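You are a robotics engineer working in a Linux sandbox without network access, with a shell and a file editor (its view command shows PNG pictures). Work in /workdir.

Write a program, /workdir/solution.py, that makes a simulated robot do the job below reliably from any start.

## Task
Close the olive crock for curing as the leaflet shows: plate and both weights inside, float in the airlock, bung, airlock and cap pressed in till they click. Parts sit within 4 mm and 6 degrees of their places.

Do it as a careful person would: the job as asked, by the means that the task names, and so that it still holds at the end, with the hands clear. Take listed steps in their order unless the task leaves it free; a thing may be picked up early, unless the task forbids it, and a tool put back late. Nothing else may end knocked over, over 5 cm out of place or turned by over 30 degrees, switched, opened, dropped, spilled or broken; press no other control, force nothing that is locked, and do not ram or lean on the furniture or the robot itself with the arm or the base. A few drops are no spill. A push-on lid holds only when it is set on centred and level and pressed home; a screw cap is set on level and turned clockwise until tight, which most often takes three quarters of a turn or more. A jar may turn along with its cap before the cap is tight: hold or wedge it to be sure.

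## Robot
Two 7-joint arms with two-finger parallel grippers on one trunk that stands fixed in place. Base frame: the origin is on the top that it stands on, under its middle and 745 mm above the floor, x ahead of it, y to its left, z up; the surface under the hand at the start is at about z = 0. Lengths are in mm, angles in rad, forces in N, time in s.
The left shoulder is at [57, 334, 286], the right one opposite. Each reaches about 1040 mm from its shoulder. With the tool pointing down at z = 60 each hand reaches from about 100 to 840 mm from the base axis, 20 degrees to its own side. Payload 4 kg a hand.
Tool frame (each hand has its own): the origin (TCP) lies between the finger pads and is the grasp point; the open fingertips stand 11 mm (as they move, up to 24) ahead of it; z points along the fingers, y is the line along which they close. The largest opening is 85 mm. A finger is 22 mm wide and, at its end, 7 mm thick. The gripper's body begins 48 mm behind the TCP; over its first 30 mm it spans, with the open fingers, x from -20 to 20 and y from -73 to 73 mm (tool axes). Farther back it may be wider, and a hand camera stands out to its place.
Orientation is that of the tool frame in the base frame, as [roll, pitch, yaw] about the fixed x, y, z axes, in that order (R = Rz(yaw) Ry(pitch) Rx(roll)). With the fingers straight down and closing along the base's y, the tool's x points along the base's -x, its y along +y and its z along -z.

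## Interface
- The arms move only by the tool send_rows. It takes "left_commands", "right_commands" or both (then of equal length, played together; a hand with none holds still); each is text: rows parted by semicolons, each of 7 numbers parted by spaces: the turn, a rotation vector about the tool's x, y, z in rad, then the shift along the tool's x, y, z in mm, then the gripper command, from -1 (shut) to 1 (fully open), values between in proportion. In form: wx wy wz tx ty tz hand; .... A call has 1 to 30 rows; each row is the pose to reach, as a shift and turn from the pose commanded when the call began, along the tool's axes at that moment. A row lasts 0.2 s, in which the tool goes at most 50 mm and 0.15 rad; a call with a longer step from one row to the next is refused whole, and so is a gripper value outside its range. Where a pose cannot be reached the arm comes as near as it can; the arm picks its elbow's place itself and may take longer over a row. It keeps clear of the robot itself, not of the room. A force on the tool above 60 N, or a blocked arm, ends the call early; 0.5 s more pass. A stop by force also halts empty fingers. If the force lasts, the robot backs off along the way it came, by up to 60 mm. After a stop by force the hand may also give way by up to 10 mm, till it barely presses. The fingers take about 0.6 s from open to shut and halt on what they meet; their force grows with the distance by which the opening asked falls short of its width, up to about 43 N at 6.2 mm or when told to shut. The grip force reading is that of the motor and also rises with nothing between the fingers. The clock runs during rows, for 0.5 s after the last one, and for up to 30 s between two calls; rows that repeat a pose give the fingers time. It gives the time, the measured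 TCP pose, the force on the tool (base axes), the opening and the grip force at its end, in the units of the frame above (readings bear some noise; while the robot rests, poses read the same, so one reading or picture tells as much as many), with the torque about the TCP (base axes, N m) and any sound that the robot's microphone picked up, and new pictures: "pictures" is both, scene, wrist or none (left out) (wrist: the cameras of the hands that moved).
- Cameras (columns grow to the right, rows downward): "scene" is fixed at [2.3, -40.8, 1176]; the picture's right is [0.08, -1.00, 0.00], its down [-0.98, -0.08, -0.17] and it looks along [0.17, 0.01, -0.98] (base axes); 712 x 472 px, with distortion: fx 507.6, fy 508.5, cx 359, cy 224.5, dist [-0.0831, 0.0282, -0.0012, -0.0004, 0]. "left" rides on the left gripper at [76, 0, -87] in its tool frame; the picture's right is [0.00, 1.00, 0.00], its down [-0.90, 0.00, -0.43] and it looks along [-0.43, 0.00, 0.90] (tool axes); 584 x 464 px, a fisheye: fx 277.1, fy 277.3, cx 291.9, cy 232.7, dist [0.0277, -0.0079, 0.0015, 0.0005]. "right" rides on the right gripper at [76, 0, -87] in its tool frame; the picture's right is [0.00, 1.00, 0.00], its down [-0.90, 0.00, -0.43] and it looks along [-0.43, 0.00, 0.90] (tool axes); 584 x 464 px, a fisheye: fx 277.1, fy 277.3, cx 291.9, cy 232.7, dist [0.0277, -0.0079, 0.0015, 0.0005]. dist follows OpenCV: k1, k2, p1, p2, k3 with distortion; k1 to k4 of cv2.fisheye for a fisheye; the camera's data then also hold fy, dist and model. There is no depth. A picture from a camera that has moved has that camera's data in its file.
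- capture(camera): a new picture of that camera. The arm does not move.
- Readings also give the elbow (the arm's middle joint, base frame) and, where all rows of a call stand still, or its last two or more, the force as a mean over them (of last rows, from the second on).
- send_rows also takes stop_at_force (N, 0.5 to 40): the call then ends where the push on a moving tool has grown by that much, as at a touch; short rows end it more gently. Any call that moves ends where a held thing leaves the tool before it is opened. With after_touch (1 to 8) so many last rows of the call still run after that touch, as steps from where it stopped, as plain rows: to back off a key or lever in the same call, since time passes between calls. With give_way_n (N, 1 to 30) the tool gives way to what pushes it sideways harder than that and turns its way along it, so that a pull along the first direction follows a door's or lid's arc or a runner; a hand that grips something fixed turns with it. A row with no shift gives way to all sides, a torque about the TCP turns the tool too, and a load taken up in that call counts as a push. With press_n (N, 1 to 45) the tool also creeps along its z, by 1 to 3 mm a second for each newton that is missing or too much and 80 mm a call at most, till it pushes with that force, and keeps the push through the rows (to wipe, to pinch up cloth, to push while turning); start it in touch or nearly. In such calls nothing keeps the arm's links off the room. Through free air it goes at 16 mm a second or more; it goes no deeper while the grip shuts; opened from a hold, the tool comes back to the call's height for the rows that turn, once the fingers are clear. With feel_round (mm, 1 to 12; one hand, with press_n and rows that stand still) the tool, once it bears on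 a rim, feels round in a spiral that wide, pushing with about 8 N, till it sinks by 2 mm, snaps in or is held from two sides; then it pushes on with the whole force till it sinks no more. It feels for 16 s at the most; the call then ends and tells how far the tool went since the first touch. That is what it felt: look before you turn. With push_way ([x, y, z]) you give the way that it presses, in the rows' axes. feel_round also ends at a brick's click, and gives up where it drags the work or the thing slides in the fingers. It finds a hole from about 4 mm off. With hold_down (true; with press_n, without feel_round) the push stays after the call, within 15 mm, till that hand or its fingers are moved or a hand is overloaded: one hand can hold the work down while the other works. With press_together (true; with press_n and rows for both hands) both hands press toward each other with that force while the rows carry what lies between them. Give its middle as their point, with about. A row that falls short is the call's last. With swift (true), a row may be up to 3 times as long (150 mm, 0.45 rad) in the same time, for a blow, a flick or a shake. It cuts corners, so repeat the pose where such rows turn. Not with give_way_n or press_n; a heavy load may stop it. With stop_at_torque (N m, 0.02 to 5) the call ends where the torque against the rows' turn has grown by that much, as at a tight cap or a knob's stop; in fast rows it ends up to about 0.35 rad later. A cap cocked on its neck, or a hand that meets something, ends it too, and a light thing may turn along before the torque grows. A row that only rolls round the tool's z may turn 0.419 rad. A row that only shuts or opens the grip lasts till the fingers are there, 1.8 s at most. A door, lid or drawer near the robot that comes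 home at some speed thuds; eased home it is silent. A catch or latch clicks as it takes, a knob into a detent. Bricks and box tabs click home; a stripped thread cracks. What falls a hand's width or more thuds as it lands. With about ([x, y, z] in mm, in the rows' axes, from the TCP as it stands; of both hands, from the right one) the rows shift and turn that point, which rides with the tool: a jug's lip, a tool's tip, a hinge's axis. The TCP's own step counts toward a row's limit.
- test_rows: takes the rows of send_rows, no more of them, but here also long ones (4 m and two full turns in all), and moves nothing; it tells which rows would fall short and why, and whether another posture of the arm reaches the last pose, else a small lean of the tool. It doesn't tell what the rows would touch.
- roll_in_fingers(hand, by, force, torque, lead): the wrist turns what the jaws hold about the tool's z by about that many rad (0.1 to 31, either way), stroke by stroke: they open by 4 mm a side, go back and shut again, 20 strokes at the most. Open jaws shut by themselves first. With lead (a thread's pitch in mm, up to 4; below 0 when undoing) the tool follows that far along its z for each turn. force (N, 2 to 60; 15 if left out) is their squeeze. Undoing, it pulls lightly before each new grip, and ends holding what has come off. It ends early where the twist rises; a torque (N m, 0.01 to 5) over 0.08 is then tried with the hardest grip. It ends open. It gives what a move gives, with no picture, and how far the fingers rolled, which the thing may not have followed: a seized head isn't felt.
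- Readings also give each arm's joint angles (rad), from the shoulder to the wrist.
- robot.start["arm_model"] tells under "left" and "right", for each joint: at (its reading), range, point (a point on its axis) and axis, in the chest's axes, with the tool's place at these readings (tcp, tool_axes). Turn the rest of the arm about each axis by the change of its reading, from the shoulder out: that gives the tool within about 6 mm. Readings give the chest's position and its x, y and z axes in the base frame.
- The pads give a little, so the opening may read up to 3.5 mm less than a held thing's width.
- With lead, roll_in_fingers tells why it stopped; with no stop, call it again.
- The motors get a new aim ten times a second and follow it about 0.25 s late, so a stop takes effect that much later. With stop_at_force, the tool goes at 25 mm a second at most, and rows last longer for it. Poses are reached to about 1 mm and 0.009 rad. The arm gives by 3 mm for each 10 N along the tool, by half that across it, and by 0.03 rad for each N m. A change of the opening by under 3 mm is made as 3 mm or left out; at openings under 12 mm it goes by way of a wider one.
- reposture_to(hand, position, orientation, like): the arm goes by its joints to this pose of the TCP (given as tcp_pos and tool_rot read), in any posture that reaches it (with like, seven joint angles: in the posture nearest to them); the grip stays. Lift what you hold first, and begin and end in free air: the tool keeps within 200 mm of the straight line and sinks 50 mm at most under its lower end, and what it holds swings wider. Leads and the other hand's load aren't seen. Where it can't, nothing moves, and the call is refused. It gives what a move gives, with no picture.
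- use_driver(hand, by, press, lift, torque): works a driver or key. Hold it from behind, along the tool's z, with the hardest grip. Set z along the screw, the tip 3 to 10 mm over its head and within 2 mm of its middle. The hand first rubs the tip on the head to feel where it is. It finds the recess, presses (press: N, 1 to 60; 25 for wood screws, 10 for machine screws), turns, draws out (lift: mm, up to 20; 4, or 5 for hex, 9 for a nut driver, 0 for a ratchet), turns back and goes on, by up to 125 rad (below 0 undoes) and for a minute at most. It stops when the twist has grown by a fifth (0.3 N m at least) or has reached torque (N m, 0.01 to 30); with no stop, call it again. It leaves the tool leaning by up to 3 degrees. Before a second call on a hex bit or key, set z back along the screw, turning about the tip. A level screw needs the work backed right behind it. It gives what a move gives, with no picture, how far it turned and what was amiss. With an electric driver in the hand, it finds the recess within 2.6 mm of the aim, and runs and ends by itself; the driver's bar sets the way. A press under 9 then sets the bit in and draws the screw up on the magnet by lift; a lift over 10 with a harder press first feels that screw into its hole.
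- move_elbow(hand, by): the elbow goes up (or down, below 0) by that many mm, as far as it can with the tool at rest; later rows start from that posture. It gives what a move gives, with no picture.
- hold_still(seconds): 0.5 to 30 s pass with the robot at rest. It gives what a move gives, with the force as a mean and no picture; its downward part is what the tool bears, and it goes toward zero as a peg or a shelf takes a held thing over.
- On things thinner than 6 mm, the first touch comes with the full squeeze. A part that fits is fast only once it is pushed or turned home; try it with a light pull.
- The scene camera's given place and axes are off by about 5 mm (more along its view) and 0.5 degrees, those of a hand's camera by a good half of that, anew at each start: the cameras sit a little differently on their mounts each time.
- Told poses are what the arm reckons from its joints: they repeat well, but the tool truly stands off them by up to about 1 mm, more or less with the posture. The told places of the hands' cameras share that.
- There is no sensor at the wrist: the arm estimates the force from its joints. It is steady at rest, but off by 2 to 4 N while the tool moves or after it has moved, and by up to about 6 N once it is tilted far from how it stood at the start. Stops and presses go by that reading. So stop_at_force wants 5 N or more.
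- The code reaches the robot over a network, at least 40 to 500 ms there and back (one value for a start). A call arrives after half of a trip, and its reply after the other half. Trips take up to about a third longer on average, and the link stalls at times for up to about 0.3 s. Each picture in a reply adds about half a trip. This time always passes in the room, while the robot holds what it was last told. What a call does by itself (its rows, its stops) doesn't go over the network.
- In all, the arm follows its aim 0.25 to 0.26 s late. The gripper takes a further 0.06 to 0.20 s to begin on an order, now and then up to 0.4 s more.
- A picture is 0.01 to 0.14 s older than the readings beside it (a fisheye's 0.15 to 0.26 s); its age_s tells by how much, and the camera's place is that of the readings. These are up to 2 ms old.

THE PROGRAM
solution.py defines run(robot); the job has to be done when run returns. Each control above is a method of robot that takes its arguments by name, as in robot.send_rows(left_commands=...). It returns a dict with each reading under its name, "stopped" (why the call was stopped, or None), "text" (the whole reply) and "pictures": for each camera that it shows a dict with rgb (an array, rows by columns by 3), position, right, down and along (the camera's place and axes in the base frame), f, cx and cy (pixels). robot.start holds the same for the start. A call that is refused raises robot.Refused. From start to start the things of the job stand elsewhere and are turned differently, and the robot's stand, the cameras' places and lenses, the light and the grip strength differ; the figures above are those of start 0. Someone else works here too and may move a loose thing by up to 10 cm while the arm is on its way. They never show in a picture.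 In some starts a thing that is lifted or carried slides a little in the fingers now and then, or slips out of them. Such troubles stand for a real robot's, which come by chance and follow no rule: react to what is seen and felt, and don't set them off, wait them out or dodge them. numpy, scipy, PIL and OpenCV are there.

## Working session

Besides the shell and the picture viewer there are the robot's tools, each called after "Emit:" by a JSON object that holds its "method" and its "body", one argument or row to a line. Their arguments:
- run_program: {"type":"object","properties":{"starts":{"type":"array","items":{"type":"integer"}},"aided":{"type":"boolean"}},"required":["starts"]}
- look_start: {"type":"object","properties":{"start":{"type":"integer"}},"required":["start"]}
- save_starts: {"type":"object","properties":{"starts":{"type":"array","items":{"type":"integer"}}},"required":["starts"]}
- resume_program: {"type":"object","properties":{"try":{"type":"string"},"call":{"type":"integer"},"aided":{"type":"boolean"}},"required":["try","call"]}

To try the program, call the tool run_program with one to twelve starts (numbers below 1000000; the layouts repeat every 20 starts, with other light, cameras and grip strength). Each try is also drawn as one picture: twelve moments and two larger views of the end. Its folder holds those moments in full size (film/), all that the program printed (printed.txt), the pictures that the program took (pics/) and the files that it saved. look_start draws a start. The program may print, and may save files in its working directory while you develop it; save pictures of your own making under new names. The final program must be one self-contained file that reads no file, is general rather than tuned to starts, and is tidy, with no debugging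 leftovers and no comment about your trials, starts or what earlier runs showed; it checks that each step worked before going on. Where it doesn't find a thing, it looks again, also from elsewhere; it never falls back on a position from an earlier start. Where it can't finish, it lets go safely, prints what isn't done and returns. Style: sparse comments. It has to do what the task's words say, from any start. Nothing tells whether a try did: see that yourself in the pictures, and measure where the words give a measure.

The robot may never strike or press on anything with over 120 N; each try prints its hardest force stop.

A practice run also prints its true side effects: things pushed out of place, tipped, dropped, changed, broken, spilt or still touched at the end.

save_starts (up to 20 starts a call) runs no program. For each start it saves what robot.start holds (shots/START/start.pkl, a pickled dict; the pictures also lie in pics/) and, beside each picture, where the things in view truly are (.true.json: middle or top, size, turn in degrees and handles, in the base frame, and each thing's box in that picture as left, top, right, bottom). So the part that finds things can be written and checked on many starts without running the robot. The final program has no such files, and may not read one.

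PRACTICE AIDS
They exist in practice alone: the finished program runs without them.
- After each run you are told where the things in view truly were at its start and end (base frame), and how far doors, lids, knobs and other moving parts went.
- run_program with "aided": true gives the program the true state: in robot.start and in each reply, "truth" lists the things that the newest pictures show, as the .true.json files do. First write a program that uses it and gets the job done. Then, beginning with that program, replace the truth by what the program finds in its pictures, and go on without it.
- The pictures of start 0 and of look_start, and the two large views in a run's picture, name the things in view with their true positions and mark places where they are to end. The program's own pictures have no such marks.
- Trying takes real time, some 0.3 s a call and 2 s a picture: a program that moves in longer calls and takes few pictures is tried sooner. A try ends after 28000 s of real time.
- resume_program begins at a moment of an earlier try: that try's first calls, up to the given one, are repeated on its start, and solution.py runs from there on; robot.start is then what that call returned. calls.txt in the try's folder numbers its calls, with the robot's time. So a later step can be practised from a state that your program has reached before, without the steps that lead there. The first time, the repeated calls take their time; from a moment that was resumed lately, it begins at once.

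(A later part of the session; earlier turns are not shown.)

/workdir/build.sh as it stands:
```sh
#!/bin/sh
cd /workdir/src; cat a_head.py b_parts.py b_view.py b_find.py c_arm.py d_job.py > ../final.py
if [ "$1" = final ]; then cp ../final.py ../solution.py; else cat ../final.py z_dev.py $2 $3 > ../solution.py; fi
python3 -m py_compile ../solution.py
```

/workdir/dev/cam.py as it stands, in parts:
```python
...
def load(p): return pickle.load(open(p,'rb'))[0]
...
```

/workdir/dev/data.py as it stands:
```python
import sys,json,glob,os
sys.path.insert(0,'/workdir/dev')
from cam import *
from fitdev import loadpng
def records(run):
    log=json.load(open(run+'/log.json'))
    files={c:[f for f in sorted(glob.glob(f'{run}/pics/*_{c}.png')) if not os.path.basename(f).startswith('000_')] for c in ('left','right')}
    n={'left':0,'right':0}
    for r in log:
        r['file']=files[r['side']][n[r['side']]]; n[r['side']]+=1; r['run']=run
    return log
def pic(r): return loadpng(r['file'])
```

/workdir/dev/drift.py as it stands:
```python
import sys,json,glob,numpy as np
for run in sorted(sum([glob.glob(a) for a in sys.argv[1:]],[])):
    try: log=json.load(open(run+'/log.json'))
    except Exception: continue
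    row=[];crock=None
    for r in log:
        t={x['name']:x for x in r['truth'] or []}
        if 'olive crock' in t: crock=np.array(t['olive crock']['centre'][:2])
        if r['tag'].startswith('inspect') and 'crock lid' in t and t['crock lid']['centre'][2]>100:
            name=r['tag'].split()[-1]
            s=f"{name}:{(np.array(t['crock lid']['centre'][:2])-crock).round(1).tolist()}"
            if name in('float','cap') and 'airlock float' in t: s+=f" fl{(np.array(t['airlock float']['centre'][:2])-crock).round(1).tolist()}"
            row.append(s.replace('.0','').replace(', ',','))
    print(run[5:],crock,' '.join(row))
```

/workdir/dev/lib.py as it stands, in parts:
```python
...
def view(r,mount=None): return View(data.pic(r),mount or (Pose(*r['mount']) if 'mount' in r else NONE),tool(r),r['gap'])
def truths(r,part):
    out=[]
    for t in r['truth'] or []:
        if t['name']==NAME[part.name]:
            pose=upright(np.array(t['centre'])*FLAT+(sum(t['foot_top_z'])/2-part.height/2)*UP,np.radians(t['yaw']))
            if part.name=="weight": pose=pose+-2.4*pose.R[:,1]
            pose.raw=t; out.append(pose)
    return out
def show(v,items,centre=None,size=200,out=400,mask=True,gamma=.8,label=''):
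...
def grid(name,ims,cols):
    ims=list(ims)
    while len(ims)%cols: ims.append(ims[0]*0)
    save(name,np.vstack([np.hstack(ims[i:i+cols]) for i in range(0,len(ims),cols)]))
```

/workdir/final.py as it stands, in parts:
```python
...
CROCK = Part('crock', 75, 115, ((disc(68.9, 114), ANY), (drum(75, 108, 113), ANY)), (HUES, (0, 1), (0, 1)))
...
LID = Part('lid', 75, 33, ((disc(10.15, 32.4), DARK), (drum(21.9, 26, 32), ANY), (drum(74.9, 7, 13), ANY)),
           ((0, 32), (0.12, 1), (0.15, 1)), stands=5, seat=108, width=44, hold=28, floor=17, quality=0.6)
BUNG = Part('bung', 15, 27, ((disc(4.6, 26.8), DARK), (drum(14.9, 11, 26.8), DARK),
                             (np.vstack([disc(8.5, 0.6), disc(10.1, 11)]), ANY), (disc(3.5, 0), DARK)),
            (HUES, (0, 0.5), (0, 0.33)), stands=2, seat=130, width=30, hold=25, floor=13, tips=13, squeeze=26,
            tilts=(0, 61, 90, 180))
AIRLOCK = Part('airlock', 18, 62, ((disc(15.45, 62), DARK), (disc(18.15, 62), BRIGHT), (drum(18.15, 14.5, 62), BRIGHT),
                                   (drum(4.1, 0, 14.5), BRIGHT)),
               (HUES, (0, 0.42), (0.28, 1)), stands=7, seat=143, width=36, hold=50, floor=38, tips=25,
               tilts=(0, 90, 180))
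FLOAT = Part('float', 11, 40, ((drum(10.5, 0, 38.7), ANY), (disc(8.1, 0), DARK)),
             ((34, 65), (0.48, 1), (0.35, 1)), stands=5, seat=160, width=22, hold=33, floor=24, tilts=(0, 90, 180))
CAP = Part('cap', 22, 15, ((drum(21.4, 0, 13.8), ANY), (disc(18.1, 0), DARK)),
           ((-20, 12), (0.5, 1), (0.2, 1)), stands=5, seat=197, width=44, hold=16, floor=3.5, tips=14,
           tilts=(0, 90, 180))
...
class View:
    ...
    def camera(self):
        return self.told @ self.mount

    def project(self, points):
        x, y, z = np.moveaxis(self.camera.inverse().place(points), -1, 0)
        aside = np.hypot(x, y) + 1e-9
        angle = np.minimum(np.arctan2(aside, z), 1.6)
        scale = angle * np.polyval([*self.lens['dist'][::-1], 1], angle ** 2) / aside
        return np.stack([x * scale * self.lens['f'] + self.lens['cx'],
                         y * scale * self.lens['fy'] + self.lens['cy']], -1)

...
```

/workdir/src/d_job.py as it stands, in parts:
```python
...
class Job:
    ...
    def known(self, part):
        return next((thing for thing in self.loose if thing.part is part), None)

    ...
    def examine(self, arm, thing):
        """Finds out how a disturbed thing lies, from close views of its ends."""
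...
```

Emit:
{"method": "run_program", "body": {
  "starts": [73,53,78,55,62],
  "aided": true
}}

```text
start 73: the program ran to its end; ended at 420 s after 246 calls; force stops 0; side effects: none; picture: runs/037_start73/film.png
truly, at the start (base frame, mm): olive crock middle [341.0, -147.0, 58.0], turned -88.0 degrees; pressing plate middle [271.0, 269.0, 24.0], turned -63.0 degrees; half-moon weight middle [222.0, 128.0, 22.0], turned -93.0 degrees; half-moon weight middle [330.0, 122.0, 22.0], turned 87.0 degrees; crock lid middle [295.0, -403.0, 22.0], turned -90.0 degrees; airlock float middle [293.0, -553.0, 25.0], turned -90.0 degrees; rubber bung middle [222.0, -540.0, 19.0], turned 21.0 degrees; airlock body middle [390.0, -558.0, 38.0], turned -90.0 degrees; airlock cap middle [405.0, -470.0, 13.0], turned -90.0 degrees; olive crock leaflet middle [564.0, -115.0, 133.0], turned -90.0 degrees; airlock tray middle [305.0, -458.0, 11.0], turned -90.0 degrees; grooved pillar middle [246.0, -563.0, -110.0], turned -90.0 degrees; folded teal t-shirt middle [455.0, -456.0, -148.0], turned -91.0 degrees
truly, at the end (base frame, mm): olive crock middle [341.0, -147.0, 58.0], turned -88.0 degrees; pressing plate middle [271.0, 269.0, 24.0], turned -63.0 degrees; half-moon weight middle [222.0, 128.0, 22.0], turned -93.0 degrees; half-moon weight middle [330.0, 122.0, 22.0], turned 87.0 degrees; crock lid middle [340.0, -149.0, 125.0], turned -43.0 degrees; airlock float middle [340.0, -150.0, 180.0], turned -15.0 degrees; rubber bung middle [340.0, -149.0, 144.0], turned 105.0 degrees; airlock body middle [340.0, -149.0, 174.0], turned -27.0 degrees; airlock cap middle [340.0, -149.0, 204.0], turned -43.0 degrees; balcony door left sash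 middle [239.0, 491.0, 362.0], slid to 0.0 (shut 0.0, open 600.0); airlock tray middle [305.0, -458.0, 11.0], turned -90.0 degrees; weights tray middle [287.0, 196.0, 6.0], turned -93.0 degrees
truly, parts that move: balcony door left sash slides from 0 (shut) to 600 (open) mm: 0 at the start, 0 to 0 on the way, 0 at the end

start 53: the program ran to its end; ended at 366 s after 252 calls; force stops 0; side effects: none; picture: runs/037_start53/film.png
truly, at the start (base frame, mm): olive crock middle [341.0, -147.0, 58.0], turned -88.0 degrees; pressing plate middle [271.0, 270.0, 24.0], turned -63.0 degrees; half-moon weight middle [222.0, 128.0, 22.0], turned -93.0 degrees; half-moon weight middle [330.0, 122.0, 22.0], turned 87.0 degrees; crock lid middle [295.0, -403.0, 22.0], turned -90.0 degrees; airlock float middle [293.0, -553.0, 25.0], turned -90.0 degrees; rubber bung middle [222.0, -540.0, 19.0], turned 21.0 degrees; airlock body middle [390.0, -558.0, 38.0], turned -90.0 degrees; airlock cap middle [405.0, -470.0, 13.0], turned -90.0 degrees; olive crock leaflet middle [564.0, -115.0, 133.0], turned -90.0 degrees; airlock tray middle [305.0, -458.0, 11.0], turned -90.0 degrees
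truly, at the end (base frame, mm): olive crock middle [341.0, -147.0, 58.0], turned -88.0 degrees; pressing plate middle [271.0, 270.0, 24.0], turned -63.0 degrees; half-moon weight middle [222.0, 128.0, 22.0], turned -93.0 degrees; half-moon weight middle [330.0, 122.0, 22.0], turned 87.0 degrees; crock lid middle [343.0, -148.0, 125.0], turned -37.0 degrees; airlock float middle [343.0, -149.0, 180.0], turned -15.0 degrees; rubber bung middle [343.0, -148.0, 144.0], turned 114.0 degrees; airlock body middle [343.0, -148.0, 174.0], turned -27.0 degrees; airlock cap middle [343.0, -148.0, 204.0], turned -43.0 degrees; balcony door left sash middle [239.0, 491.0, 362.0], slid to 0.0 (shut 0.0, open 600.0); airlock tray middle [305.0, -458.0, 11.0], turned -90.0 degrees; weights tray middle [287.0, 197.0, 6.0], turned -93.0 degrees
truly, parts that move: balcony door left sash slides from 0 (shut) to 600 (open) mm: 0 at the start, 0 to 0 on the way, 0 at the end

start 78: the program ran to its end; ended at 398 s after 250 calls; force stops 0; side effects: none; picture: runs/037_start78/film.png
truly, at the start (base frame, mm): olive crock middle [411.0, 131.0, 58.0], turned -90.0 degrees; pressing plate middle [307.0, 559.0, 24.0], turned -65.0 degrees; half-moon weight middle [223.0, 398.0, 22.0], turned 141.0 degrees; half-moon weight middle [362.0, 410.0, 22.0], turned 85.0 degrees; crock lid middle [345.0, -153.0, 22.0], turned -90.0 degrees; airlock float middle [343.0, -303.0, 25.0], turned -90.0 degrees; rubber bung middle [153.0, -166.0, 14.0], turned 67.0 degrees; airlock body middle [440.0, -308.0, 38.0], turned -90.0 degrees; airlock cap middle [455.0, -220.0, 13.0], turned -90.0 degrees; olive crock leaflet middle [605.0, 127.0, 133.0], turned -90.0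 degrees; airlock tray middle [355.0, -208.0, 11.0], turned -90.0 degrees; weights tray middle [321.0, 486.0, 6.0], turned -95.0 degrees
truly, at the end (base frame, mm): olive crock middle [411.0, 130.0, 58.0], turned -90.0 degrees; pressing plate middle [307.0, 559.0, 24.0], turned -65.0 degrees; half-moon weight middle [223.0, 398.0, 22.0], turned 141.0 degrees; half-moon weight middle [362.0, 410.0, 22.0], turned 85.0 degrees; crock lid middle [410.0, 130.0, 125.0], turned -67.0 degrees; airlock float middle [411.0, 130.0, 180.0], turned -45.0 degrees; rubber bung middle [410.0, 130.0, 144.0], turned 63.0 degrees; airlock body middle [410.0, 130.0, 174.0], turned -38.0 degrees; airlock cap middle [410.0, 130.0, 204.0], turned -50.0 degrees; balcony door left sash middle [289.0, 741.0, 362.0], slid to 0.0 (shut 0.0, open 600.0); weights tray middle [321.0, 486.0, 6.0], turned -95.0 degrees; airlock tray middle [355.0, -208.0, 11.0], turned -90.0 degrees
truly, parts that move: balcony door left sash slides from 0 (shut) to 600 (open) mm: 0 at the start, 0 to 0 on the way, 0 at the end

start 55: the program ran to its end; ended at 583 s after 352 calls; force stops 0; side effects: none; picture: runs/037_start55/film.png
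truly, at the start (base frame, mm): olive crock middle [385.0, -82.0, 58.0], turned 15.0 degrees; pressing plate middle [313.0, 362.0, 24.0], turned -60.0 degrees; half-moon weight middle [274.0, 190.0, 22.0], turned 135.0 degrees; half-moon weight middle [380.0, 219.0, 22.0], turned 90.0 degrees; crock lid middle [345.0, -353.0, 22.0], turned -90.0 degrees; airlock float middle [343.0, -503.0, 25.0], turned -90.0 degrees; rubber bung middle [247.0, -482.0, 19.0], turned 165.0 degrees; airlock body middle [440.0, -508.0, 38.0], turned -90.0 degrees; airlock cap middle [455.0, -420.0, 13.0], turned -90.0 degrees; olive crock leaflet middle [605.0, -73.0, 133.0], turned -90.0 degrees; airlock tray middle [355.0, -408.0, 11.0], turned -90.0 degrees
truly, at the end (base frame, mm): olive crock middle [385.0, -82.0, 58.0], turned 15.0 degrees; pressing plate middle [313.0, 362.0, 24.0], turned -60.0 degrees; half-moon weight middle [274.0, 190.0, 22.0], turned 135.0 degrees; half-moon weight middle [380.0, 219.0, 22.0], turned 90.0 degrees; crock lid middle [384.0, -82.0, 125.0], turned -52.0 degrees; airlock float middle [382.0, -81.0, 180.0], turned -179.0 degrees; rubber bung middle [384.0, -82.0, 144.0], turned -128.0 degrees; airlock body middle [384.0, -82.0, 174.0], turned -23.0 degrees; airlock cap middle [384.0, -82.0, 204.0], turned -33.0 degrees; balcony door left sash middle [289.0, 541.0, 362.0], slid to 0.0 (shut 0.0, open 600.0); weights tray middle [333.0, 291.0, 6.0], turned -90.0 degrees; airlock tray middle [355.0, -408.0, 11.0], turned -90.0 degrees
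truly, parts that move: balcony door left sash slides from 0 (shut) to 600 (open) mm: 0 at the start, 0 to 0 on the way, 0 at the end
Trying again: the float is not where it was
Trying again: the fingers did not get round the float
Trying again: the float had to be put down for a better grasp
Trying again: the float did not go in
Trying again: the float did not go in
Trying again: the float had to be put down for a better grasp

start 62: the program ran to its end; ended at 419 s after 266 calls; force stops 0; side effects: none; picture: runs/037_start62/film.png
truly, at the start (base frame, mm): olive crock middle [384.0, -27.0, 58.0], turned -96.0 degrees; pressing plate middle [328.0, 342.0, 24.0], turned -63.0 degrees; half-moon weight middle [283.0, 174.0, 22.0], turned -129.0 degrees; half-moon weight middle [386.0, 194.0, 22.0], turned 87.0 degrees; crock lid middle [345.0, -353.0, 22.0], turned -90.0 degrees; airlock float middle [343.0, -503.0, 25.0], turned -90.0 degrees; rubber bung middle [198.0, -483.0, 14.0], turned -32.0 degrees; airlock body middle [440.0, -508.0, 38.0], turned -90.0 degrees; airlock cap middle [455.0, -420.0, 13.0], turned -90.0 degrees; olive crock leaflet middle [605.0, -73.0, 133.0], turned -90.0 degrees; airlock tray middle [355.0, -408.0, 11.0], turned -90.0 degrees
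truly, at the end (base frame, mm): olive crock middle [384.0, -27.0, 58.0], turned -96.0 degrees; pressing plate middle [328.0, 342.0, 24.0], turned -63.0 degrees; half-moon weight middle [283.0, 174.0, 22.0], turned -129.0 degrees; half-moon weight middle [386.0, 194.0, 22.0], turned 87.0 degrees; crock lid middle [384.0, -29.0, 125.0], turned -38.0 degrees; airlock float middle [384.0, -29.0, 180.0], turned -7.0 degrees; rubber bung middle [384.0, -29.0, 144.0], turned 66.0 degrees; airlock body middle [384.0, -29.0, 174.0], turned -8.0 degrees; airlock cap middle [384.0, -29.0, 204.0], turned -32.0 degrees; balcony door left sash middle [289.0, 541.0, 362.0], slid to 0.0 (shut 0.0, open 600.0); weights tray middle [344.0, 269.0, 6.0], turned -93.0 degrees; airlock tray middle [355.0, -408.0, 11.0], turned -90.0 degrees
truly, parts that move: balcony door left sash slides from 0 (shut) to 600 (open) mm: 0 at the start, 0 to 0 on the way, 0 at the end
```

```bash
cd /workdir; for r in 73 53 78 55 62; do echo == $r; grep -E "FEEL" runs/037_start$r/out.txt | cut -c1-190; done; python3 dev/drift.py 'runs/037*'; grep -A14 "FEEL before cap" runs/037_start53/out.txt | cut -c1-170
```

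```text
== 73
  FEEL before lid [-0.4  0.4] [[341, -147, 58, 0], [342, -149, 125, 0], [293, -553, 25, 0], [405, -470, 13, 0]]
  FEEL after  [0. 0.] [-0.2  1.5  0. ] [[341, -147, 58, 0], [341, -147, 125, 0], [293, -553, 25, 0], [405, -470, 13, 0]]
  FEEL before cap [-0.5  2.2] [[341, -147, 58, 0], [341, -149, 125, 0], [341, -150, 180, 0], [341, -150, 205, 1]]
  FEEL after  [0.1 1.1] [-0.8  1.5  0. ] [[341, -147, 58, 0], [340, -149, 125, 0], [340, -150, 180, 0], [340, -149, 206, 1]]
== 53
  FEEL before lid [0.4 0. ] [[341, -147, 58, 0], [341, -148, 125, 0], [293, -553, 25, 0], [405, -470, 13, 0]]
  FEEL after  [0. 0.] [-0.7  0.3  0. ] [[341, -147, 58, 0], [341, -148, 125, 0], [293, -553, 25, 0], [405, -470, 13, 0]]
  FEEL before cap [-1.3  0.9] [[341, -147, 58, 0], [343, -148, 125, 0], [343, -149, 180, 0], [344, -149, 206, 1]]
  FEEL after  [-0.5  0.5] [-0.9  0.8  0. ] [[341, -147, 58, 0], [343, -148, 125, 0], [343, -149, 180, 0], [343, -148, 206, 1]]
== 78
  FEEL before lid [-0.3 -0.5] [[411, 131, 58, 0], [412, 131, 125, 0], [343, -303, 25, 0], [455, -220, 13, 0]]
  FEEL after  [0. 0.] [-0.5 -0.4  0. ] [[411, 130, 58, 0], [411, 130, 125, 0], [343, -303, 25, 0], [455, -220, 13, 0]]
  FEEL before cap [-1.3 -0.6] [[411, 130, 58, 0], [411, 130, 125, 0], [412, 131, 180, 0], [411, 131, 205, 1]]
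  FEEL after  [-0.4 -0.2] [-0.8 -0.4  0. ] [[411, 130, 58, 0], [410, 130, 125, 0], [412, 130, 180, 0], [410, 130, 205, 1]]
== 55
  FEEL before lid [0.3 0.1] [[385, -82, 58, 0], [385, -81, 125, 0], [343, -503, 25, 0], [455, -420, 13, 0]]
  FEEL after  [0. 0.] [-0.9 -0.3  0. ] [[385, -82, 58, 0], [384, -81, 125, 0], [343, -503, 25, 0], [455, -420, 13, 0]]
  FEEL before cap [1.4 0.6] [[385, -82, 58, 0], [383, -82, 125, 0], [381, -81, 180, 0], [383, -83, 205, 0]]
  FEEL after  [0.4 0.2] [1.4 0.3 0. ] [[385, -82, 58, 0], [384, -82, 125, 0], [382, -81, 180, 0], [385, -83, 205, 0]]
== 62
  FEEL before lid [ 0.7 -0.2] [[384, -27, 58, 0], [385, -27, 125, 0], [343, -503, 25, 0], [455, -420, 13, 0]]
  FEEL after  [0. 0.] [-1.2 -0.7  0. ] [[384, -27, 58, 0], [384, -28, 125, 0], [343, -503, 25, 0], [455, -420, 13, 0]]
  FEEL before cap [-0.1  1.3] [[384, -27, 58, 0], [384, -29, 125, 0], [384, -29, 180, 0], [384, -29, 205, 1]]
  FEEL after  [0.  1.2] [-0.6 -1.4  0. ] [[384, -27, 58, 0], [384, -29, 125, 0], [384, -29, 180, 0], [384, -29, 205, 1]]
037_start53 [ 341. -147.] lid:[0,0] bung:[1,-1] airlock:[2,-1] float:[2,-1] fl[2,-2] cap:[2,-1] fl[2,-2]
037_start55 [385. -82.] lid:[-1,1] bung:[-2,1] airlock:[-2,0] float:[-2,0] fl[-4,2] cap:[-1,0] fl[-3,1]
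037_start62 [384. -27.] lid:[0,-1] bung:[0,-1] airlock:[0,-1] float:[0,-1] fl[0,-1] cap:[0,-2] fl[0,-2]
037_start73 [ 341. -147.] lid:[0,0] bung:[0,-1] airlock:[0,-2] float:[0,-2] fl[0,-3] cap:[-1,-2] fl[-1,-3]
037_start78 [411. 130.] lid:[0,0] bung:[0,0] airlock:[0,0] float:[0,0] fl[1,0] cap:[-1,0] fl[0,0]
  FEEL before cap [-1.3  0.9] [[341, -147, 58, 0], [343, -148, 125, 0], [343, -149, 180, 0], [344, -149, 206, 1]]
   338.2 right {'stop_at_force': 6} p=[342.5, -147.5, 223.7] F=[-2.0, -1.1, 1.6] gap=43.2 
  FEEL after  [-0.5  0.5] [-0.9  0.8  0. ] [[341, -147, 58, 0], [343, -148, 125, 0], [343, -149, 180, 0], [343, -148, 206, 1]]
   350.2 right {'stop_at_force': 6} p=[342.3, -148.0, 237.2] F=[-0.8, -1.5, 0.3] gap=14.0 ["stopped in row 4 (right hand): the force on the tool changed by as much as was
   352.4 right {'press_n': 15} p=[341.9, -148.3, 236.1] F=[-1.0, -1.5, 15.1] gap=14.0 ['heard: snap']
   find #44 cap t0 r15: 0.84 [343.7, -148.7, 197.0] err=[0.7, -0.7, -0.0]
 357.5 DONE cap off [1.6, -0.8, 0.0]
```

```bash
cd /workdir && grep -B4 -A4 "FEEL before cap" runs/037_start62/out.txt | cut -c1-200; awk '/DONE airlock/{n++} n>=1' runs/037_start55/out.txt | grep -vE "find #|FEEL" | cut -c1-200 | head -60
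```

```text
   track #40 [0.1, -0.1, 25.3] foot-seat 6.9 gap 43.2 err=[0.6, -0.3, 0.4] TILT=2
   382.1 right {'press_n': 10, 'feel_round': 3} p=[384.4, -29.4, 223.3] F=[2.3, 4.0, 8.9] gap=43.2 ['the right tool went since the first touch: [-0.9, -1.7, -0.2]']
   track #41 [-0.1, -0.0, 25.7] foot-seat 0.6 gap 43.2 err=[1.1, -0.1, 0.2]
   inserted True off [-0.5, -1.5, 0.6] foot-seat 0.6
  FEEL before cap [-0.1  1.3] [[384, -27, 58, 0], [384, -29, 125, 0], [384, -29, 180, 0], [384, -29, 205, 1]]
   383.9 right {'stop_at_force': 6} p=[384.3, -29.3, 223.3] F=[1.6, 2.3, 9.1] gap=43.2 
  FEEL after  [0.  1.2] [-0.6 -1.4  0. ] [[384, -27, 58, 0], [384, -29, 125, 0], [384, -29, 180, 0], [384, -29, 205, 1]]
   398.4 right {'stop_at_force': 6} p=[385.0, -28.9, 237.0] F=[-1.3, -1.1, 0.7] gap=14.0 ["stopped in row 4 (right hand): the force on the tool changed by as much as was asked; the commanded pose now 
   400.7 right {'press_n': 15} p=[385.0, -28.5, 236.7] F=[-1.3, -2.5, 16.8] gap=14.0 
 243.2 DONE airlock off [-0.3, -1.2, 0.0]
 243.2 PLAN float at [342.0, -503.0, 3.0] tilt 0 lean 0 relay False twist 4.48 room 71
   256.9 right {'stop_at_force': 10} p=[341.7, -503.4, 85.6] F=[-1.2, 0.5, 0.8] gap=44.4 
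Trying again: the float is not where it was
  identify 1 tilt 180 yaw 0 [0.78] [416.0, -484.0, 45.0] err=[0.6, -0.0, -0.2]
  identify 2 tilt 180 yaw 0 [0.78, 0.73] [415.0, -485.0, 45.0] err=[0.2, -0.6, 0.3]
  identify 3 tilt 180 yaw 0 [0.77, 0.7, 0.79] [415.0, -485.0, 45.0] err=[0.3, -0.6, 0.3]
 312.7 PLAN float at [415.0, -485.0, 45.0] tilt 180 lean -136 relay True twist 4.96 room 41
   335.5 right {'stop_at_force': 10} p=[403.4, -495.5, 66.2] F=[-0.6, 0.1, -2.4] gap=44.4 
   338.8 right {'stop_at_force': 10} p=[404.8, -496.0, 44.7] F=[-0.2, -0.9, -0.7] gap=44.9 ["stopped in row 7 (right hand): the force on the tool changed by as much as was asked; the commanded pose no
Trying again: the fingers did not get round the float
 343.0 PLAN float at [415.0, -484.0, 42.0] tilt 180 lean -136 relay True twist 6.05 room 22
   348.7 right  p=[425.0, -496.9, 305.4] F=[1.5, 0.7, -0.3] gap=29.5 ['right hand out of reach, approached as far as the arm can: row 15 (row 15: joint 6 at its end (1 is at the shoulder); short by 2.
   356.7 right {'stop_at_force': 10} p=[427.5, -496.0, 64.0] F=[0.8, 1.5, 0.9] gap=29.5 
   360.2 right {'stop_at_force': 10} p=[426.7, -495.9, 30.8] F=[0.8, 0.6, 1.5] gap=29.5 
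   held [19.6, -0.0, 3.4] gap 21.6 from [415.7, -484.8, 44.1] err=[0.7, -0.8, -0.9]
   380.2 right {'stop_at_force': 6} p=[322.5, -315.7, 33.0] F=[-0.5, -0.7, -0.7] gap=21.6 ["stopped in row 6 (right hand): the force on the tool changed by as much as was asked; the commanded pose now
Trying again: the float had to be put down for a better grasp
 386.6 PLAN float at [317.0, -306.0, 17.0] tilt 90 lean -44 relay False twist 5.73 room 39
   399.7 right {'stop_at_force': 10} p=[339.2, -351.5, 69.0] F=[1.1, 1.3, 0.1] gap=44.4 
   403.2 right {'stop_at_force': 10} p=[339.0, -350.8, 33.0] F=[1.4, -1.7, -1.0] gap=44.4 
   held [22.9, -0.0, 47.5] gap 19.9 from [314.0, -308.5, 16.5] err=[-0.0, -0.8, 1.0] TILT=89
   track #44 [22.2, -0.3, 47.2] foot-seat 75.3 gap 19.9 err=[0.7, -0.2, 1.0] TILT=174
   track #45 [21.9, -0.2, 47.6] foot-seat 53.7 gap 19.9 err=[1.2, -0.7, 0.9] TILT=174
   424.6 right {'stop_at_force': 7} p=[365.3, -79.0, 240.3] F=[-0.9, -1.4, 0.2] gap=19.9 ["stopped in row 6 (right hand): the force on the tool changed by as much as was asked; the commanded pose now 
   inserted False off [-0.2, 0.5, 30.8] foot-seat 30.8
Trying again: the float did not go in
   track #46 [21.8, -0.3, 47.8] foot-seat 75.5 gap 19.9 err=[1.5, -0.0, 1.0] TILT=174
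   track #47 [21.7, -0.2, 47.9] foot-seat 53.9 gap 19.9 err=[1.5, -0.2, 1.1] TILT=174
   434.8 right {'stop_at_force': 7} p=[365.1, -79.0, 240.4] F=[-2.6, -1.0, -0.2] gap=19.9 ["stopped in row 6 (right hand): the force on the tool changed by as much as was asked; the commanded pose now
   inserted False off [-0.4, 0.7, 30.8] foot-seat 30.8
Trying again: the float did not go in
   449.6 right {'stop_at_force': 6} p=[339.4, -351.3, 32.7] F=[1.2, -0.7, 1.7] gap=19.9 ["stopped in row 7 (right hand): the force on the tool changed by as much as was asked; the commanded pose now l
Trying again: the float had to be put down for a better grasp
 456.0 PLAN float at [334.0, -343.0, 15.0] tilt 90 lean 48 relay False twist 4.28 room 19
   468.7 right {'stop_at_force': 10} p=[310.4, -301.2, 67.9] F=[-0.1, -2.3, 0.6] gap=43.9 
   472.2 right {'stop_at_force': 10} p=[310.6, -302.4, 32.1] F=[1.0, -1.8, -0.3] gap=43.9 
   held [-24.1, 0.0, 45.2] gap 20.8 from [334.6, -344.3, 16.0] err=[0.6, -1.9, 0.5] TILT=89
   track #51 [-24.3, 0.5, 45.8] foot-seat 74.6 gap 20.8 err=[0.4, 0.4, -2.5]
   track #52 [-24.6, 0.6, 46.3] foot-seat 54.0 gap 20.8 err=[0.5, 0.5, -2.7] TILT=2
   498.9 right {'stop_at_force': 7} p=[375.3, -98.5, 230.4] F=[0.3, 0.1, -0.6] gap=20.8 
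   inserted True off [0.1, 0.1, 21.1] foot-seat 21.1
 506.8 DONE float off [-1.9, 1.7, 0.0]
 506.8 PLAN cap at [454.0, -420.0, 2.0] tilt 0 lean 0 relay False twist 1.27 room 23
   526.4 right {'stop_at_force': 10} p=[454.9, -419.0, 63.5] F=[-0.3, -0.8, 0.9] gap=66.5 
   529.9 right {'stop_at_force': 10} p=[455.3, -419.2, 29.6] F=[0.0, -0.4, -1.1] gap=66.5 
   held [0.0, -0.0, 25.5] gap 43.2 from [454.9, -419.2, 4.9] err=[-0.1, 0.8, -0.1]
   track #57 [0.1, -0.2, 21.8] foot-seat 42.3 gap 42.8 err=[-1.1, 0.5, 0.4]
   track #58 [0.1, -0.1, 21.7] foot-seat 16.6 gap 42.8 err=[-0.7, 1.2, -0.3]
   550.9 right {'stop_at_force': 7} p=[382.9, -82.0, 219.8] F=[-1.0, -1.0, 0.4] gap=42.8 ["stopped in row 4 (right hand): the force on the tool changed by as much as was asked; the commanded pose now 
   inserted True off [0.4, -0.1, 1.1] foot-seat 1.1
   552.4 right {'stop_at_force': 6} p=[383.9, -81.6, 219.7] F=[-1.6, -0.4, 0.7] gap=42.8 
   564.5 right {'stop_at_force': 6} p=[384.0, -81.4, 237.1] F=[-0.2, -0.8, 0.1] gap=13.9 ["stopped in row 4 (right hand): the force on the tool changed by as much as was asked; the commanded pose now 
   566.7 right {'press_n': 15} p=[384.1, -81.0, 236.8] F=[-1.6, -1.6, 15.2] gap=13.9 
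   568.9 right {'press_n': 25} p=[383.4, -81.3, 235.5] F=[-2.5, -2.1, 26.7] gap=13.9 ['heard: snap']
 574.4 DONE cap off [-1.0, -1.4, 0.0]
```

```bash
cd /workdir/dev && cat > c6.py <<'E'
from lib import *
ims=[]
L=data.records('/workdir/runs/037_start55')
for i,r in enumerate(L):
    if 'float' in r['tag'] and truths(r,FLOAT) and len(ims)<16 and r['tag'].startswith(('examine','lose','confirm')):
        v=view(r); t=truths(r,FLOAT)[0]
        c=np.array(t.raw['centre'],float)
        d=np.linalg.norm(v.camera.p-c)
        ims.append(show(v,[],centre=v.project(c),size=277*75/d,out=350,gamma=.8,label=f"{i} {r['tag'][:8]} tilt {t.raw['tilt']} d{d:.0f}"))
grid('c6',ims,4)
E
python3 c6.py; awk '/DONE airlock/{n++} n>=1' ../runs/037_start55/out.txt | grep -E "find #" | head -30 | cut -c1-170
```

```text
   find #29 float t0 r25: 0.91 [342.0, -503.6, 2.5] err=[-1.0, -0.6, -2.5]
   find #30 float t0 r12: 
   find #31 float t0 r130: 0.94 [416.9, -483.9, 2.8] err=[1.9, 0.1, -2.2]; 0.66 [442.1, -500.6, 4.2] err=[27.1, -16.6, -0.8]; 0.66 [438.8, -513.4, 3.9] err=[23.8, -29.4, 
   find #31 float t90 r130: 0.43 [430.4, -521.4, 12.9] err=[22.1, -18.5, -12.1]; 0.42 [413.2, -493.2, 13.7] err=[8.6, 7.9, -11.3]
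   find #31 float t180 r130: 0.82 [417.0, -483.9, 40.0] err=[2.0, 0.1, -5.0]; 0.58 [438.2, -513.0, 41.1] err=[23.2, -29.0, -3.9]; 0.56 [441.8, -500.6, 40.8] err=[26.8, -1
   find #32 float t0 r20: 0.96 [415.6, -484.0, 6.0] err=[0.6, 0.0, 1.0]
   find #32 float t90 r20: 0.58 [428.2, -456.2, 14.0] err=[4.9, 9.5, -11.0]
   find #32 float t180 r20: 0.76 [415.8, -483.6, 44.4] err=[0.8, 0.4, -0.6]
   find #32 float t0 r20: 0.96 [415.6, -484.0, 6.1] err=[0.6, -0.0, 1.1]
   find #32 float t90 r20: 0.58 [428.2, -456.3, 14.0] err=[4.9, 9.5, -11.0]
   find #32 float t180 r20: 0.76 [415.8, -483.6, 44.4] err=[0.8, 0.4, -0.6]
   find #33 float t0 r20: 0.90 [415.6, -484.8, 6.0] err=[0.6, -0.8, 1.0]
   find #33 float t90 r20: 0.57 [440.4, -502.6, 13.9] err=[9.2, -7.0, -11.1]
   find #33 float t180 r20: 0.74 [415.9, -485.0, 44.2] err=[0.9, -1.0, -0.8]
   find #32 float t0 r20: 0.96 [415.6, -484.0, 6.1] err=[0.6, -0.0, 1.1]
   find #32 float t90 r20: 0.58 [428.3, -456.1, 13.8] err=[5.0, 9.7, -11.2]
   find #32 float t180 r20: 0.76 [415.8, -483.6, 44.3] err=[0.8, 0.4, -0.7]
   find #33 float t0 r20: 0.89 [415.6, -484.8, 6.0] err=[0.6, -0.8, 1.0]
   find #33 float t90 r20: 0.57 [440.4, -502.6, 13.9] err=[9.2, -7.0, -11.1]
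   find #33 float t180 r20: 0.74 [415.9, -485.0, 44.2] err=[0.9, -1.0, -0.8]
   find #34 float t0 r20: 0.96 [415.5, -484.1, 6.2] err=[0.5, -0.1, 1.2]
   find #34 float t90 r20: 0.61 [428.3, -456.8, 14.5] err=[4.9, 9.1, -10.5]
   find #34 float t180 r20: 0.76 [415.7, -483.9, 44.6] err=[0.7, 0.1, -0.4]
   find #35 float t180 r25: 0.79 [415.2, -484.4, 42.9] err=[0.2, -0.4, -2.1]
   find #36 float t180 r12: 0.71 [415.9, -484.3, 40.7] err=[0.9, -0.3, -4.3]
   find #37 float t180 r12: 0.73 [415.2, -484.3, 42.4] err=[0.2, -0.3, -2.6]
   find #38 float t180 r25: 0.83 [415.5, -484.0, 40.4] err=[0.5, -0.0, -4.6]
   find #39 float t180 r12: 0.68 [415.9, -484.3, 43.0] err=[0.9, -0.3, -2.0]
   find #40 float t180 r12: 0.74 [415.7, -484.9, 44.1] err=[0.7, -0.9, -0.9]
   find #41 float t90 r25: 0.92 [314.8, -307.9, 17.5] err=[0.6, -0.4, 2.0] TILT=89
```

View /workdir/view/c6.png

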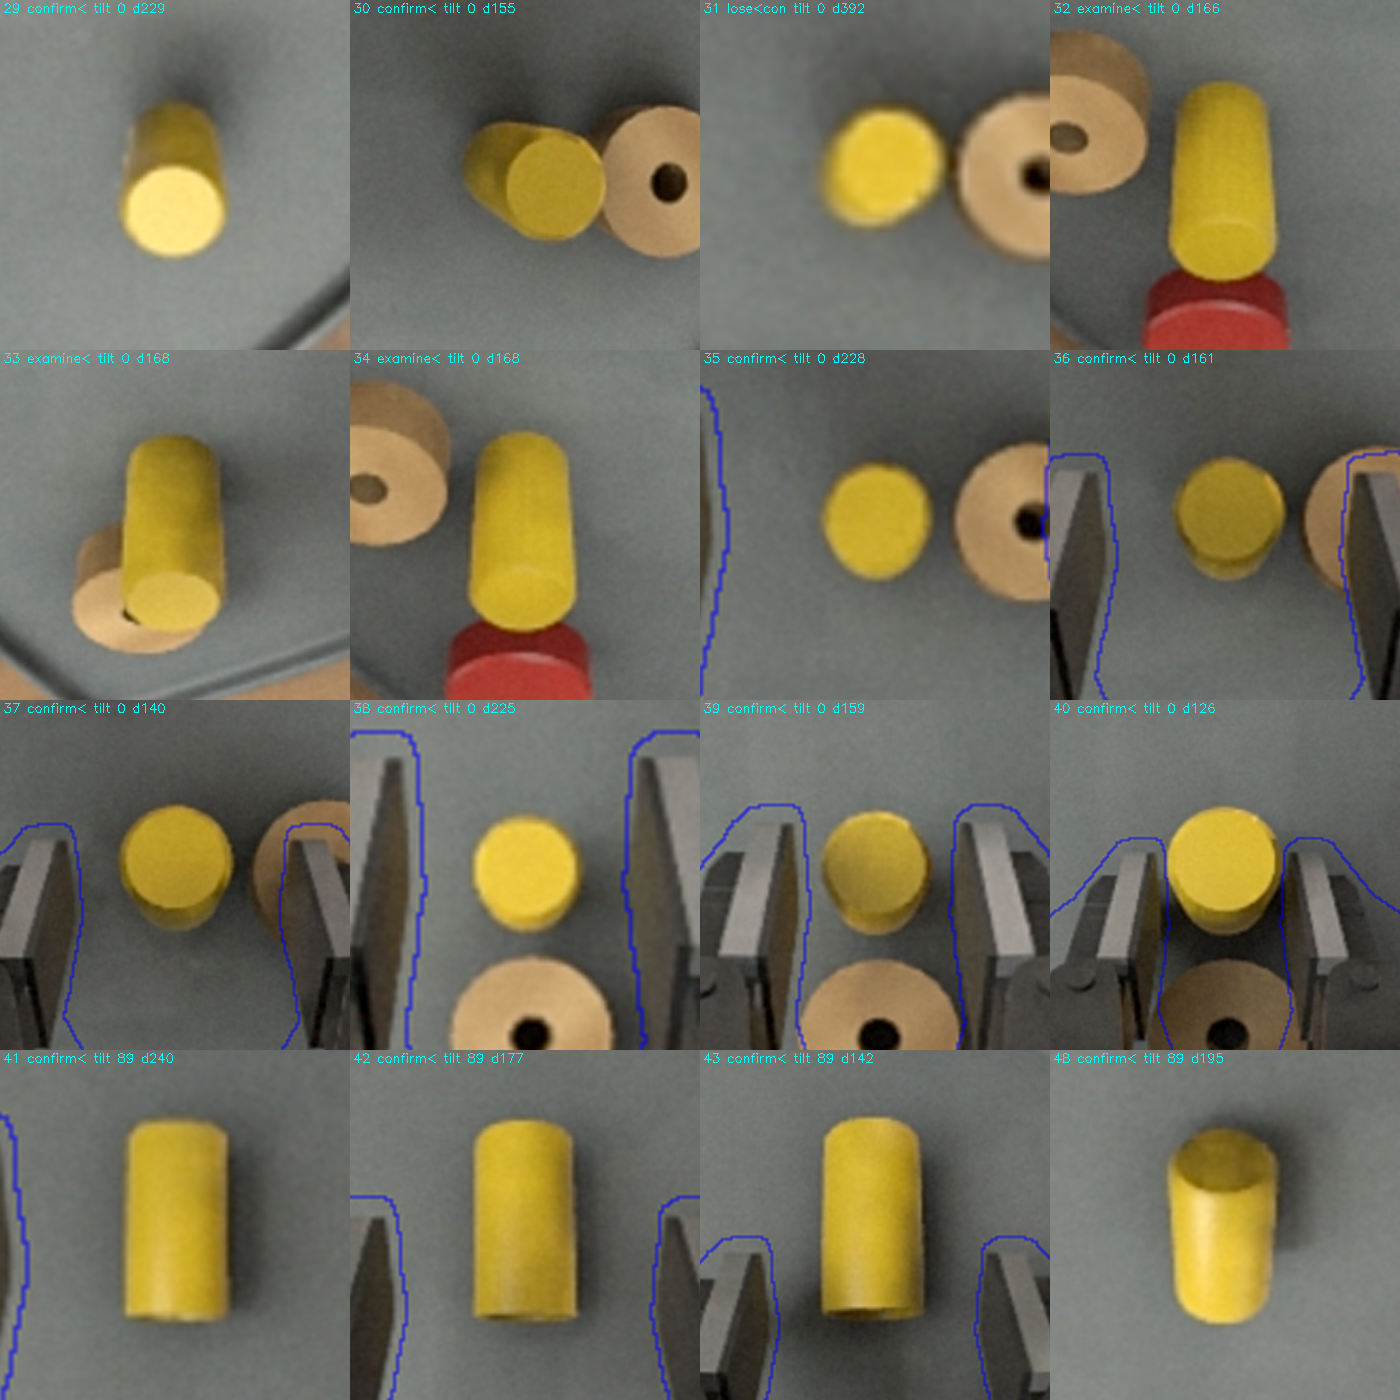

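```bash
cd /workdir/dev && cat idtest.py; python3 - <<'E'
import glob,json,itertools
for run in sorted(glob.glob('/workdir/runs/*')):
    try: log=json.load(open(run+'/log.json'))
    except Exception: continue
    g=[(k,len(list(v))) for k,v in itertools.groupby(r['tag'] for r in log) if k.startswith(('examine','salvage'))]
    if g: print(run[14:],[(k.split('<')[0][:3],k.split()[-1],n) for k,n in g])
E
nproc; cat ../src/x_tip.py | head -50
```

```text
from lib import *
import sys
def sets():
    for run in sorted(glob.glob('/workdir/runs/*/log.json')):
        run=os.path.dirname(run)
        if run.split('/')[-1]<'018': continue
        rs=data.records(run); g=[]
        for i,r in enumerate(rs):
            if r['tag'].startswith('examine'):
                g.append(i)
                if len(g)==3: yield run,rs,g; g=[]
            else: g=[]
def ident(views, part, at, th):
    poses = [pose for view in views for tilt in part.tilts for _, pose in find(view, part, rest_poses(part, at, tilt), at, 20)[:1]]
    poses += [swivelled(part, pose, np.pi) for pose in poses if part.swivels(pose)]
    poses = [fit(part, views, pose, (3, 3, 2, 0, 0, 0.1 * part.swivels(pose))) for pose in poses]
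    poses = [pose for pose in poses if -3 < pose.p[2] + part.lowest(pose.R[2]) < 10]
    out={}
    for p in poses:
        k=(round(np.degrees(p.tilt)),int(round(np.degrees(p.yaw)/30))%12*30 if part.swivels(p) else 0)
        out[k]=max(out.get(k,-99),round(sum(np.sum(v.matches(part,p)-th) for v in views)))
    return sorted(out.items(),key=lambda kv:-kv[1])[:3]
F2=replace(FLOAT,pieces=((drum(10.5,0.3,38.7),ANY),(disc(8.1,0),DARK),(disc(9.3,40),ANY)))
C2=replace(CAP,pieces=((drum(21.4,0.3,13.8),ANY),(disc(18.1,0),DARK),(disc(20.2,15),ANY)))
for run,rs,g in sets():
    part=PARTS[rs[g[0]]['tag'].split()[-1]]; ts=[t for t in rs[g[0]]['truth'] if t['name']==NAME[part.name]]
    if not ts or (len(sys.argv)>1 and part.name not in sys.argv[1:]): continue
    t=ts[0]; vs=[view(rs[i]) for i in g]
    print(run[-11:],g[0],part.name,'true',t['tilt'],*[ident(vs,P,np.array(t['centre']),th) for P,th in ((part,.5),(part,.3))+((({'float':F2,'cap':C2}[part.name],.4),) if part.name in('float','cap') else ())],sep='  ')
018_start48 [('exa', 'bung', 3), ('exa', 'airlock', 3), ('exa', 'float', 3)]
019_start47 [('exa', 'bung', 3)]
019_start49 [('exa', 'bung', 3), ('exa', 'airlock', 3), ('exa', 'airlock', 3), ('exa', 'float', 3), ('exa', 'cap', 3)]
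020_start50 [('exa', 'bung', 3), ('exa', 'bung', 3), ('exa', 'airlock', 3), ('exa', 'airlock', 3), ('exa', 'float', 3), ('exa', 'cap', 3)]
020_start53 [('exa', 'bung', 3), ('exa', 'airlock', 3), ('exa', 'float', 3)]
021_start53 [('exa', 'bung', 3), ('exa', 'airlock', 3), ('exa', 'float', 3), ('exa', 'cap', 3)]
021_start55 [('exa', 'airlock', 3), ('exa', 'airlock', 3), ('exa', 'airlock', 3), ('exa', 'airlock', 3), ('exa', 'airlock', 3), ('exa', 'float', 3), ('exa', 'float', 3), ('exa', 'cap', 3)]
021_start56 [('exa', 'bung', 3), ('exa', 'airlock', 3), ('exa', 'float', 3), ('exa', 'float', 3)]
021_start57 [('exa', 'bung', 3), ('exa', 'bung', 3), ('exa', 'bung', 3), ('exa', 'bung', 3), ('exa', 'bung', 3), ('exa', 'bung', 3), ('exa', 'airlock', 3), ('exa', 'float', 3), ('exa', 'cap', 3)]
024_start64 [('sal', 'weight', 3), ('sal', 'weight', 3)]
024_start65 [('sal', 'plate', 3), ('sal', 'weight', 3)]
024_start66 [('sal', 'weight', 3)]
024_start67 [('sal', 'weight', 3), ('sal', 'weight', 3)]
024_start68 [('sal', 'plate', 3), ('sal', 'weight', 3), ('sal', 'weight', 3), ('sal', 'lid', 3)]
025_start65 [('sal', 'plate', 3), ('sal', 'plate', 3), ('sal', 'weight', 3), ('sal', 'weight', 3), ('sal', 'weight', 3), ('sal', 'lid', 3)]
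025_start66 [('sal', 'plate', 3), ('sal', 'weight', 3), ('sal', 'weight', 3), ('sal', 'lid', 3), ('sal', 'bung', 3), ('exa', 'bung', 3), ('sal', 'airlock', 3), ('sal', 'float', 3), ('exa', 'float', 3), ('exa', 'float', 3), ('exa', 'float', 3), ('exa', 'float', 3)]
025_start68 [('sal', 'plate', 3), ('sal', 'weight', 3), ('sal', 'weight', 3)]
026_start71 [('sal', 'plate', 3)]
034_start118 [('exa', 'bung', 3), ('exa', 'bung', 3)]
037_start55 [('exa', 'float', 3)]
2


_TIPS = [dict(bung=90, airlock=180, float=180, cap=180), dict(bung=180, airlock=90, float=90, cap=90)]
STEPS = STEPS[1:]
_place, _tipped = Job.place, set()


def _tip(self, arm, part, rng, tilt):
    for step in (90, 180)[:tilt // 90]:
        thing = self.seek(arm, part)
        thing.doubtful and self.examine(arm, thing)
        below = lambda up: (up, part.lowest(up) + 2.5)
        if step == 90:
            grasps = list(self.grasps(arm, thing, True))
        else:
            up = thing.pose.R[2]
            grasps = [grasp_of(part, tool_axes(np.arctan2(up[1], up[0]) + y, np.radians(l)), part.waist, [below(up), below(-UP)])
                      for l in (135, -135, 140, -140, 130, -130) for y in (0, np.pi)]
            grasps = [g for g in grasps if (thing.pose @ g).R[2, 2] < -0.5 and self.admits(arm, part, thing.pose, g)]
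        found = None
        for grasp in grasps:
            for _ in range(40):
                yaw = rng.uniform(0, 6.28) if step == tilt else arm.bearing(self.spare) + rng.choice([-1, 1]) * rng.uniform(1.4, 1.9)
                place = rest_pose(part, self.spare + rng.uniform(0, 35) * heading(rng.uniform(0, 7)), step, yaw) + 2 * UP
                if step == 90:
                    place = place @ upright([0, 0, 0], -np.arctan2(grasp.R[1, 2], grasp.R[0, 2]))
                if self.admits(arm, part, place, grasp):
                    found = grasp, place
                    break
            if found:
                break
        if not found:
            print('HARNESS no way', part.name, step)
            break
        self.fetch(arm, thing, found[0])
        self.set_down(arm, found[1])
        print(f"{arm.reading['clock']:6.1f} HARNESS laid {part.name} {step}")
    thing = self.known(part)
    thing.pose, thing.doubtful = rest_pose(part, thing.middle + rng.uniform(-4, 4, 3), int(rng.choice(part.tilts)), thing.pose.yaw) if tilt == 180 else rest_pose(part, thing.middle, 90, np.arctan2(thing.pose.R[1, 2], thing.pose.R[0, 2]) + rng.choice([0, np.pi])), True


def _placing(self, arm, part, base):
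    seed = int(abs(arm.robot.start['pictures']['scene']['position'][2]) * 1000 + abs(arm.robot.start['right_tcp_pos'][0]) * 10)
    if len(part.tilts) > 1 and part not in _tipped:
        _tipped.add(part)
        try:
            _tip(self, arm, part, np.random.default_rng(seed + len(_tipped)), _TIPS[_KIND][part.name])
        except self.troubles as trouble:
            print('HARNESS', trouble)
            if arm.load:
```

```bash
cd /workdir && cat > src/x_exam.py <<'E'


STEPS = (((LID, CROCK),),)


def _place(self, arm, part, base):
    for part in (FLOAT, CAP, BUNG, AIRLOCK):
        thing = self.known(part)
        if thing:
            try:
                self.examine(arm, thing)
            except Trouble as t:
                print('HARNESS', t)


Job.place = _place
E
./build.sh dev x_exam.py && echo built
```

```text
built
```

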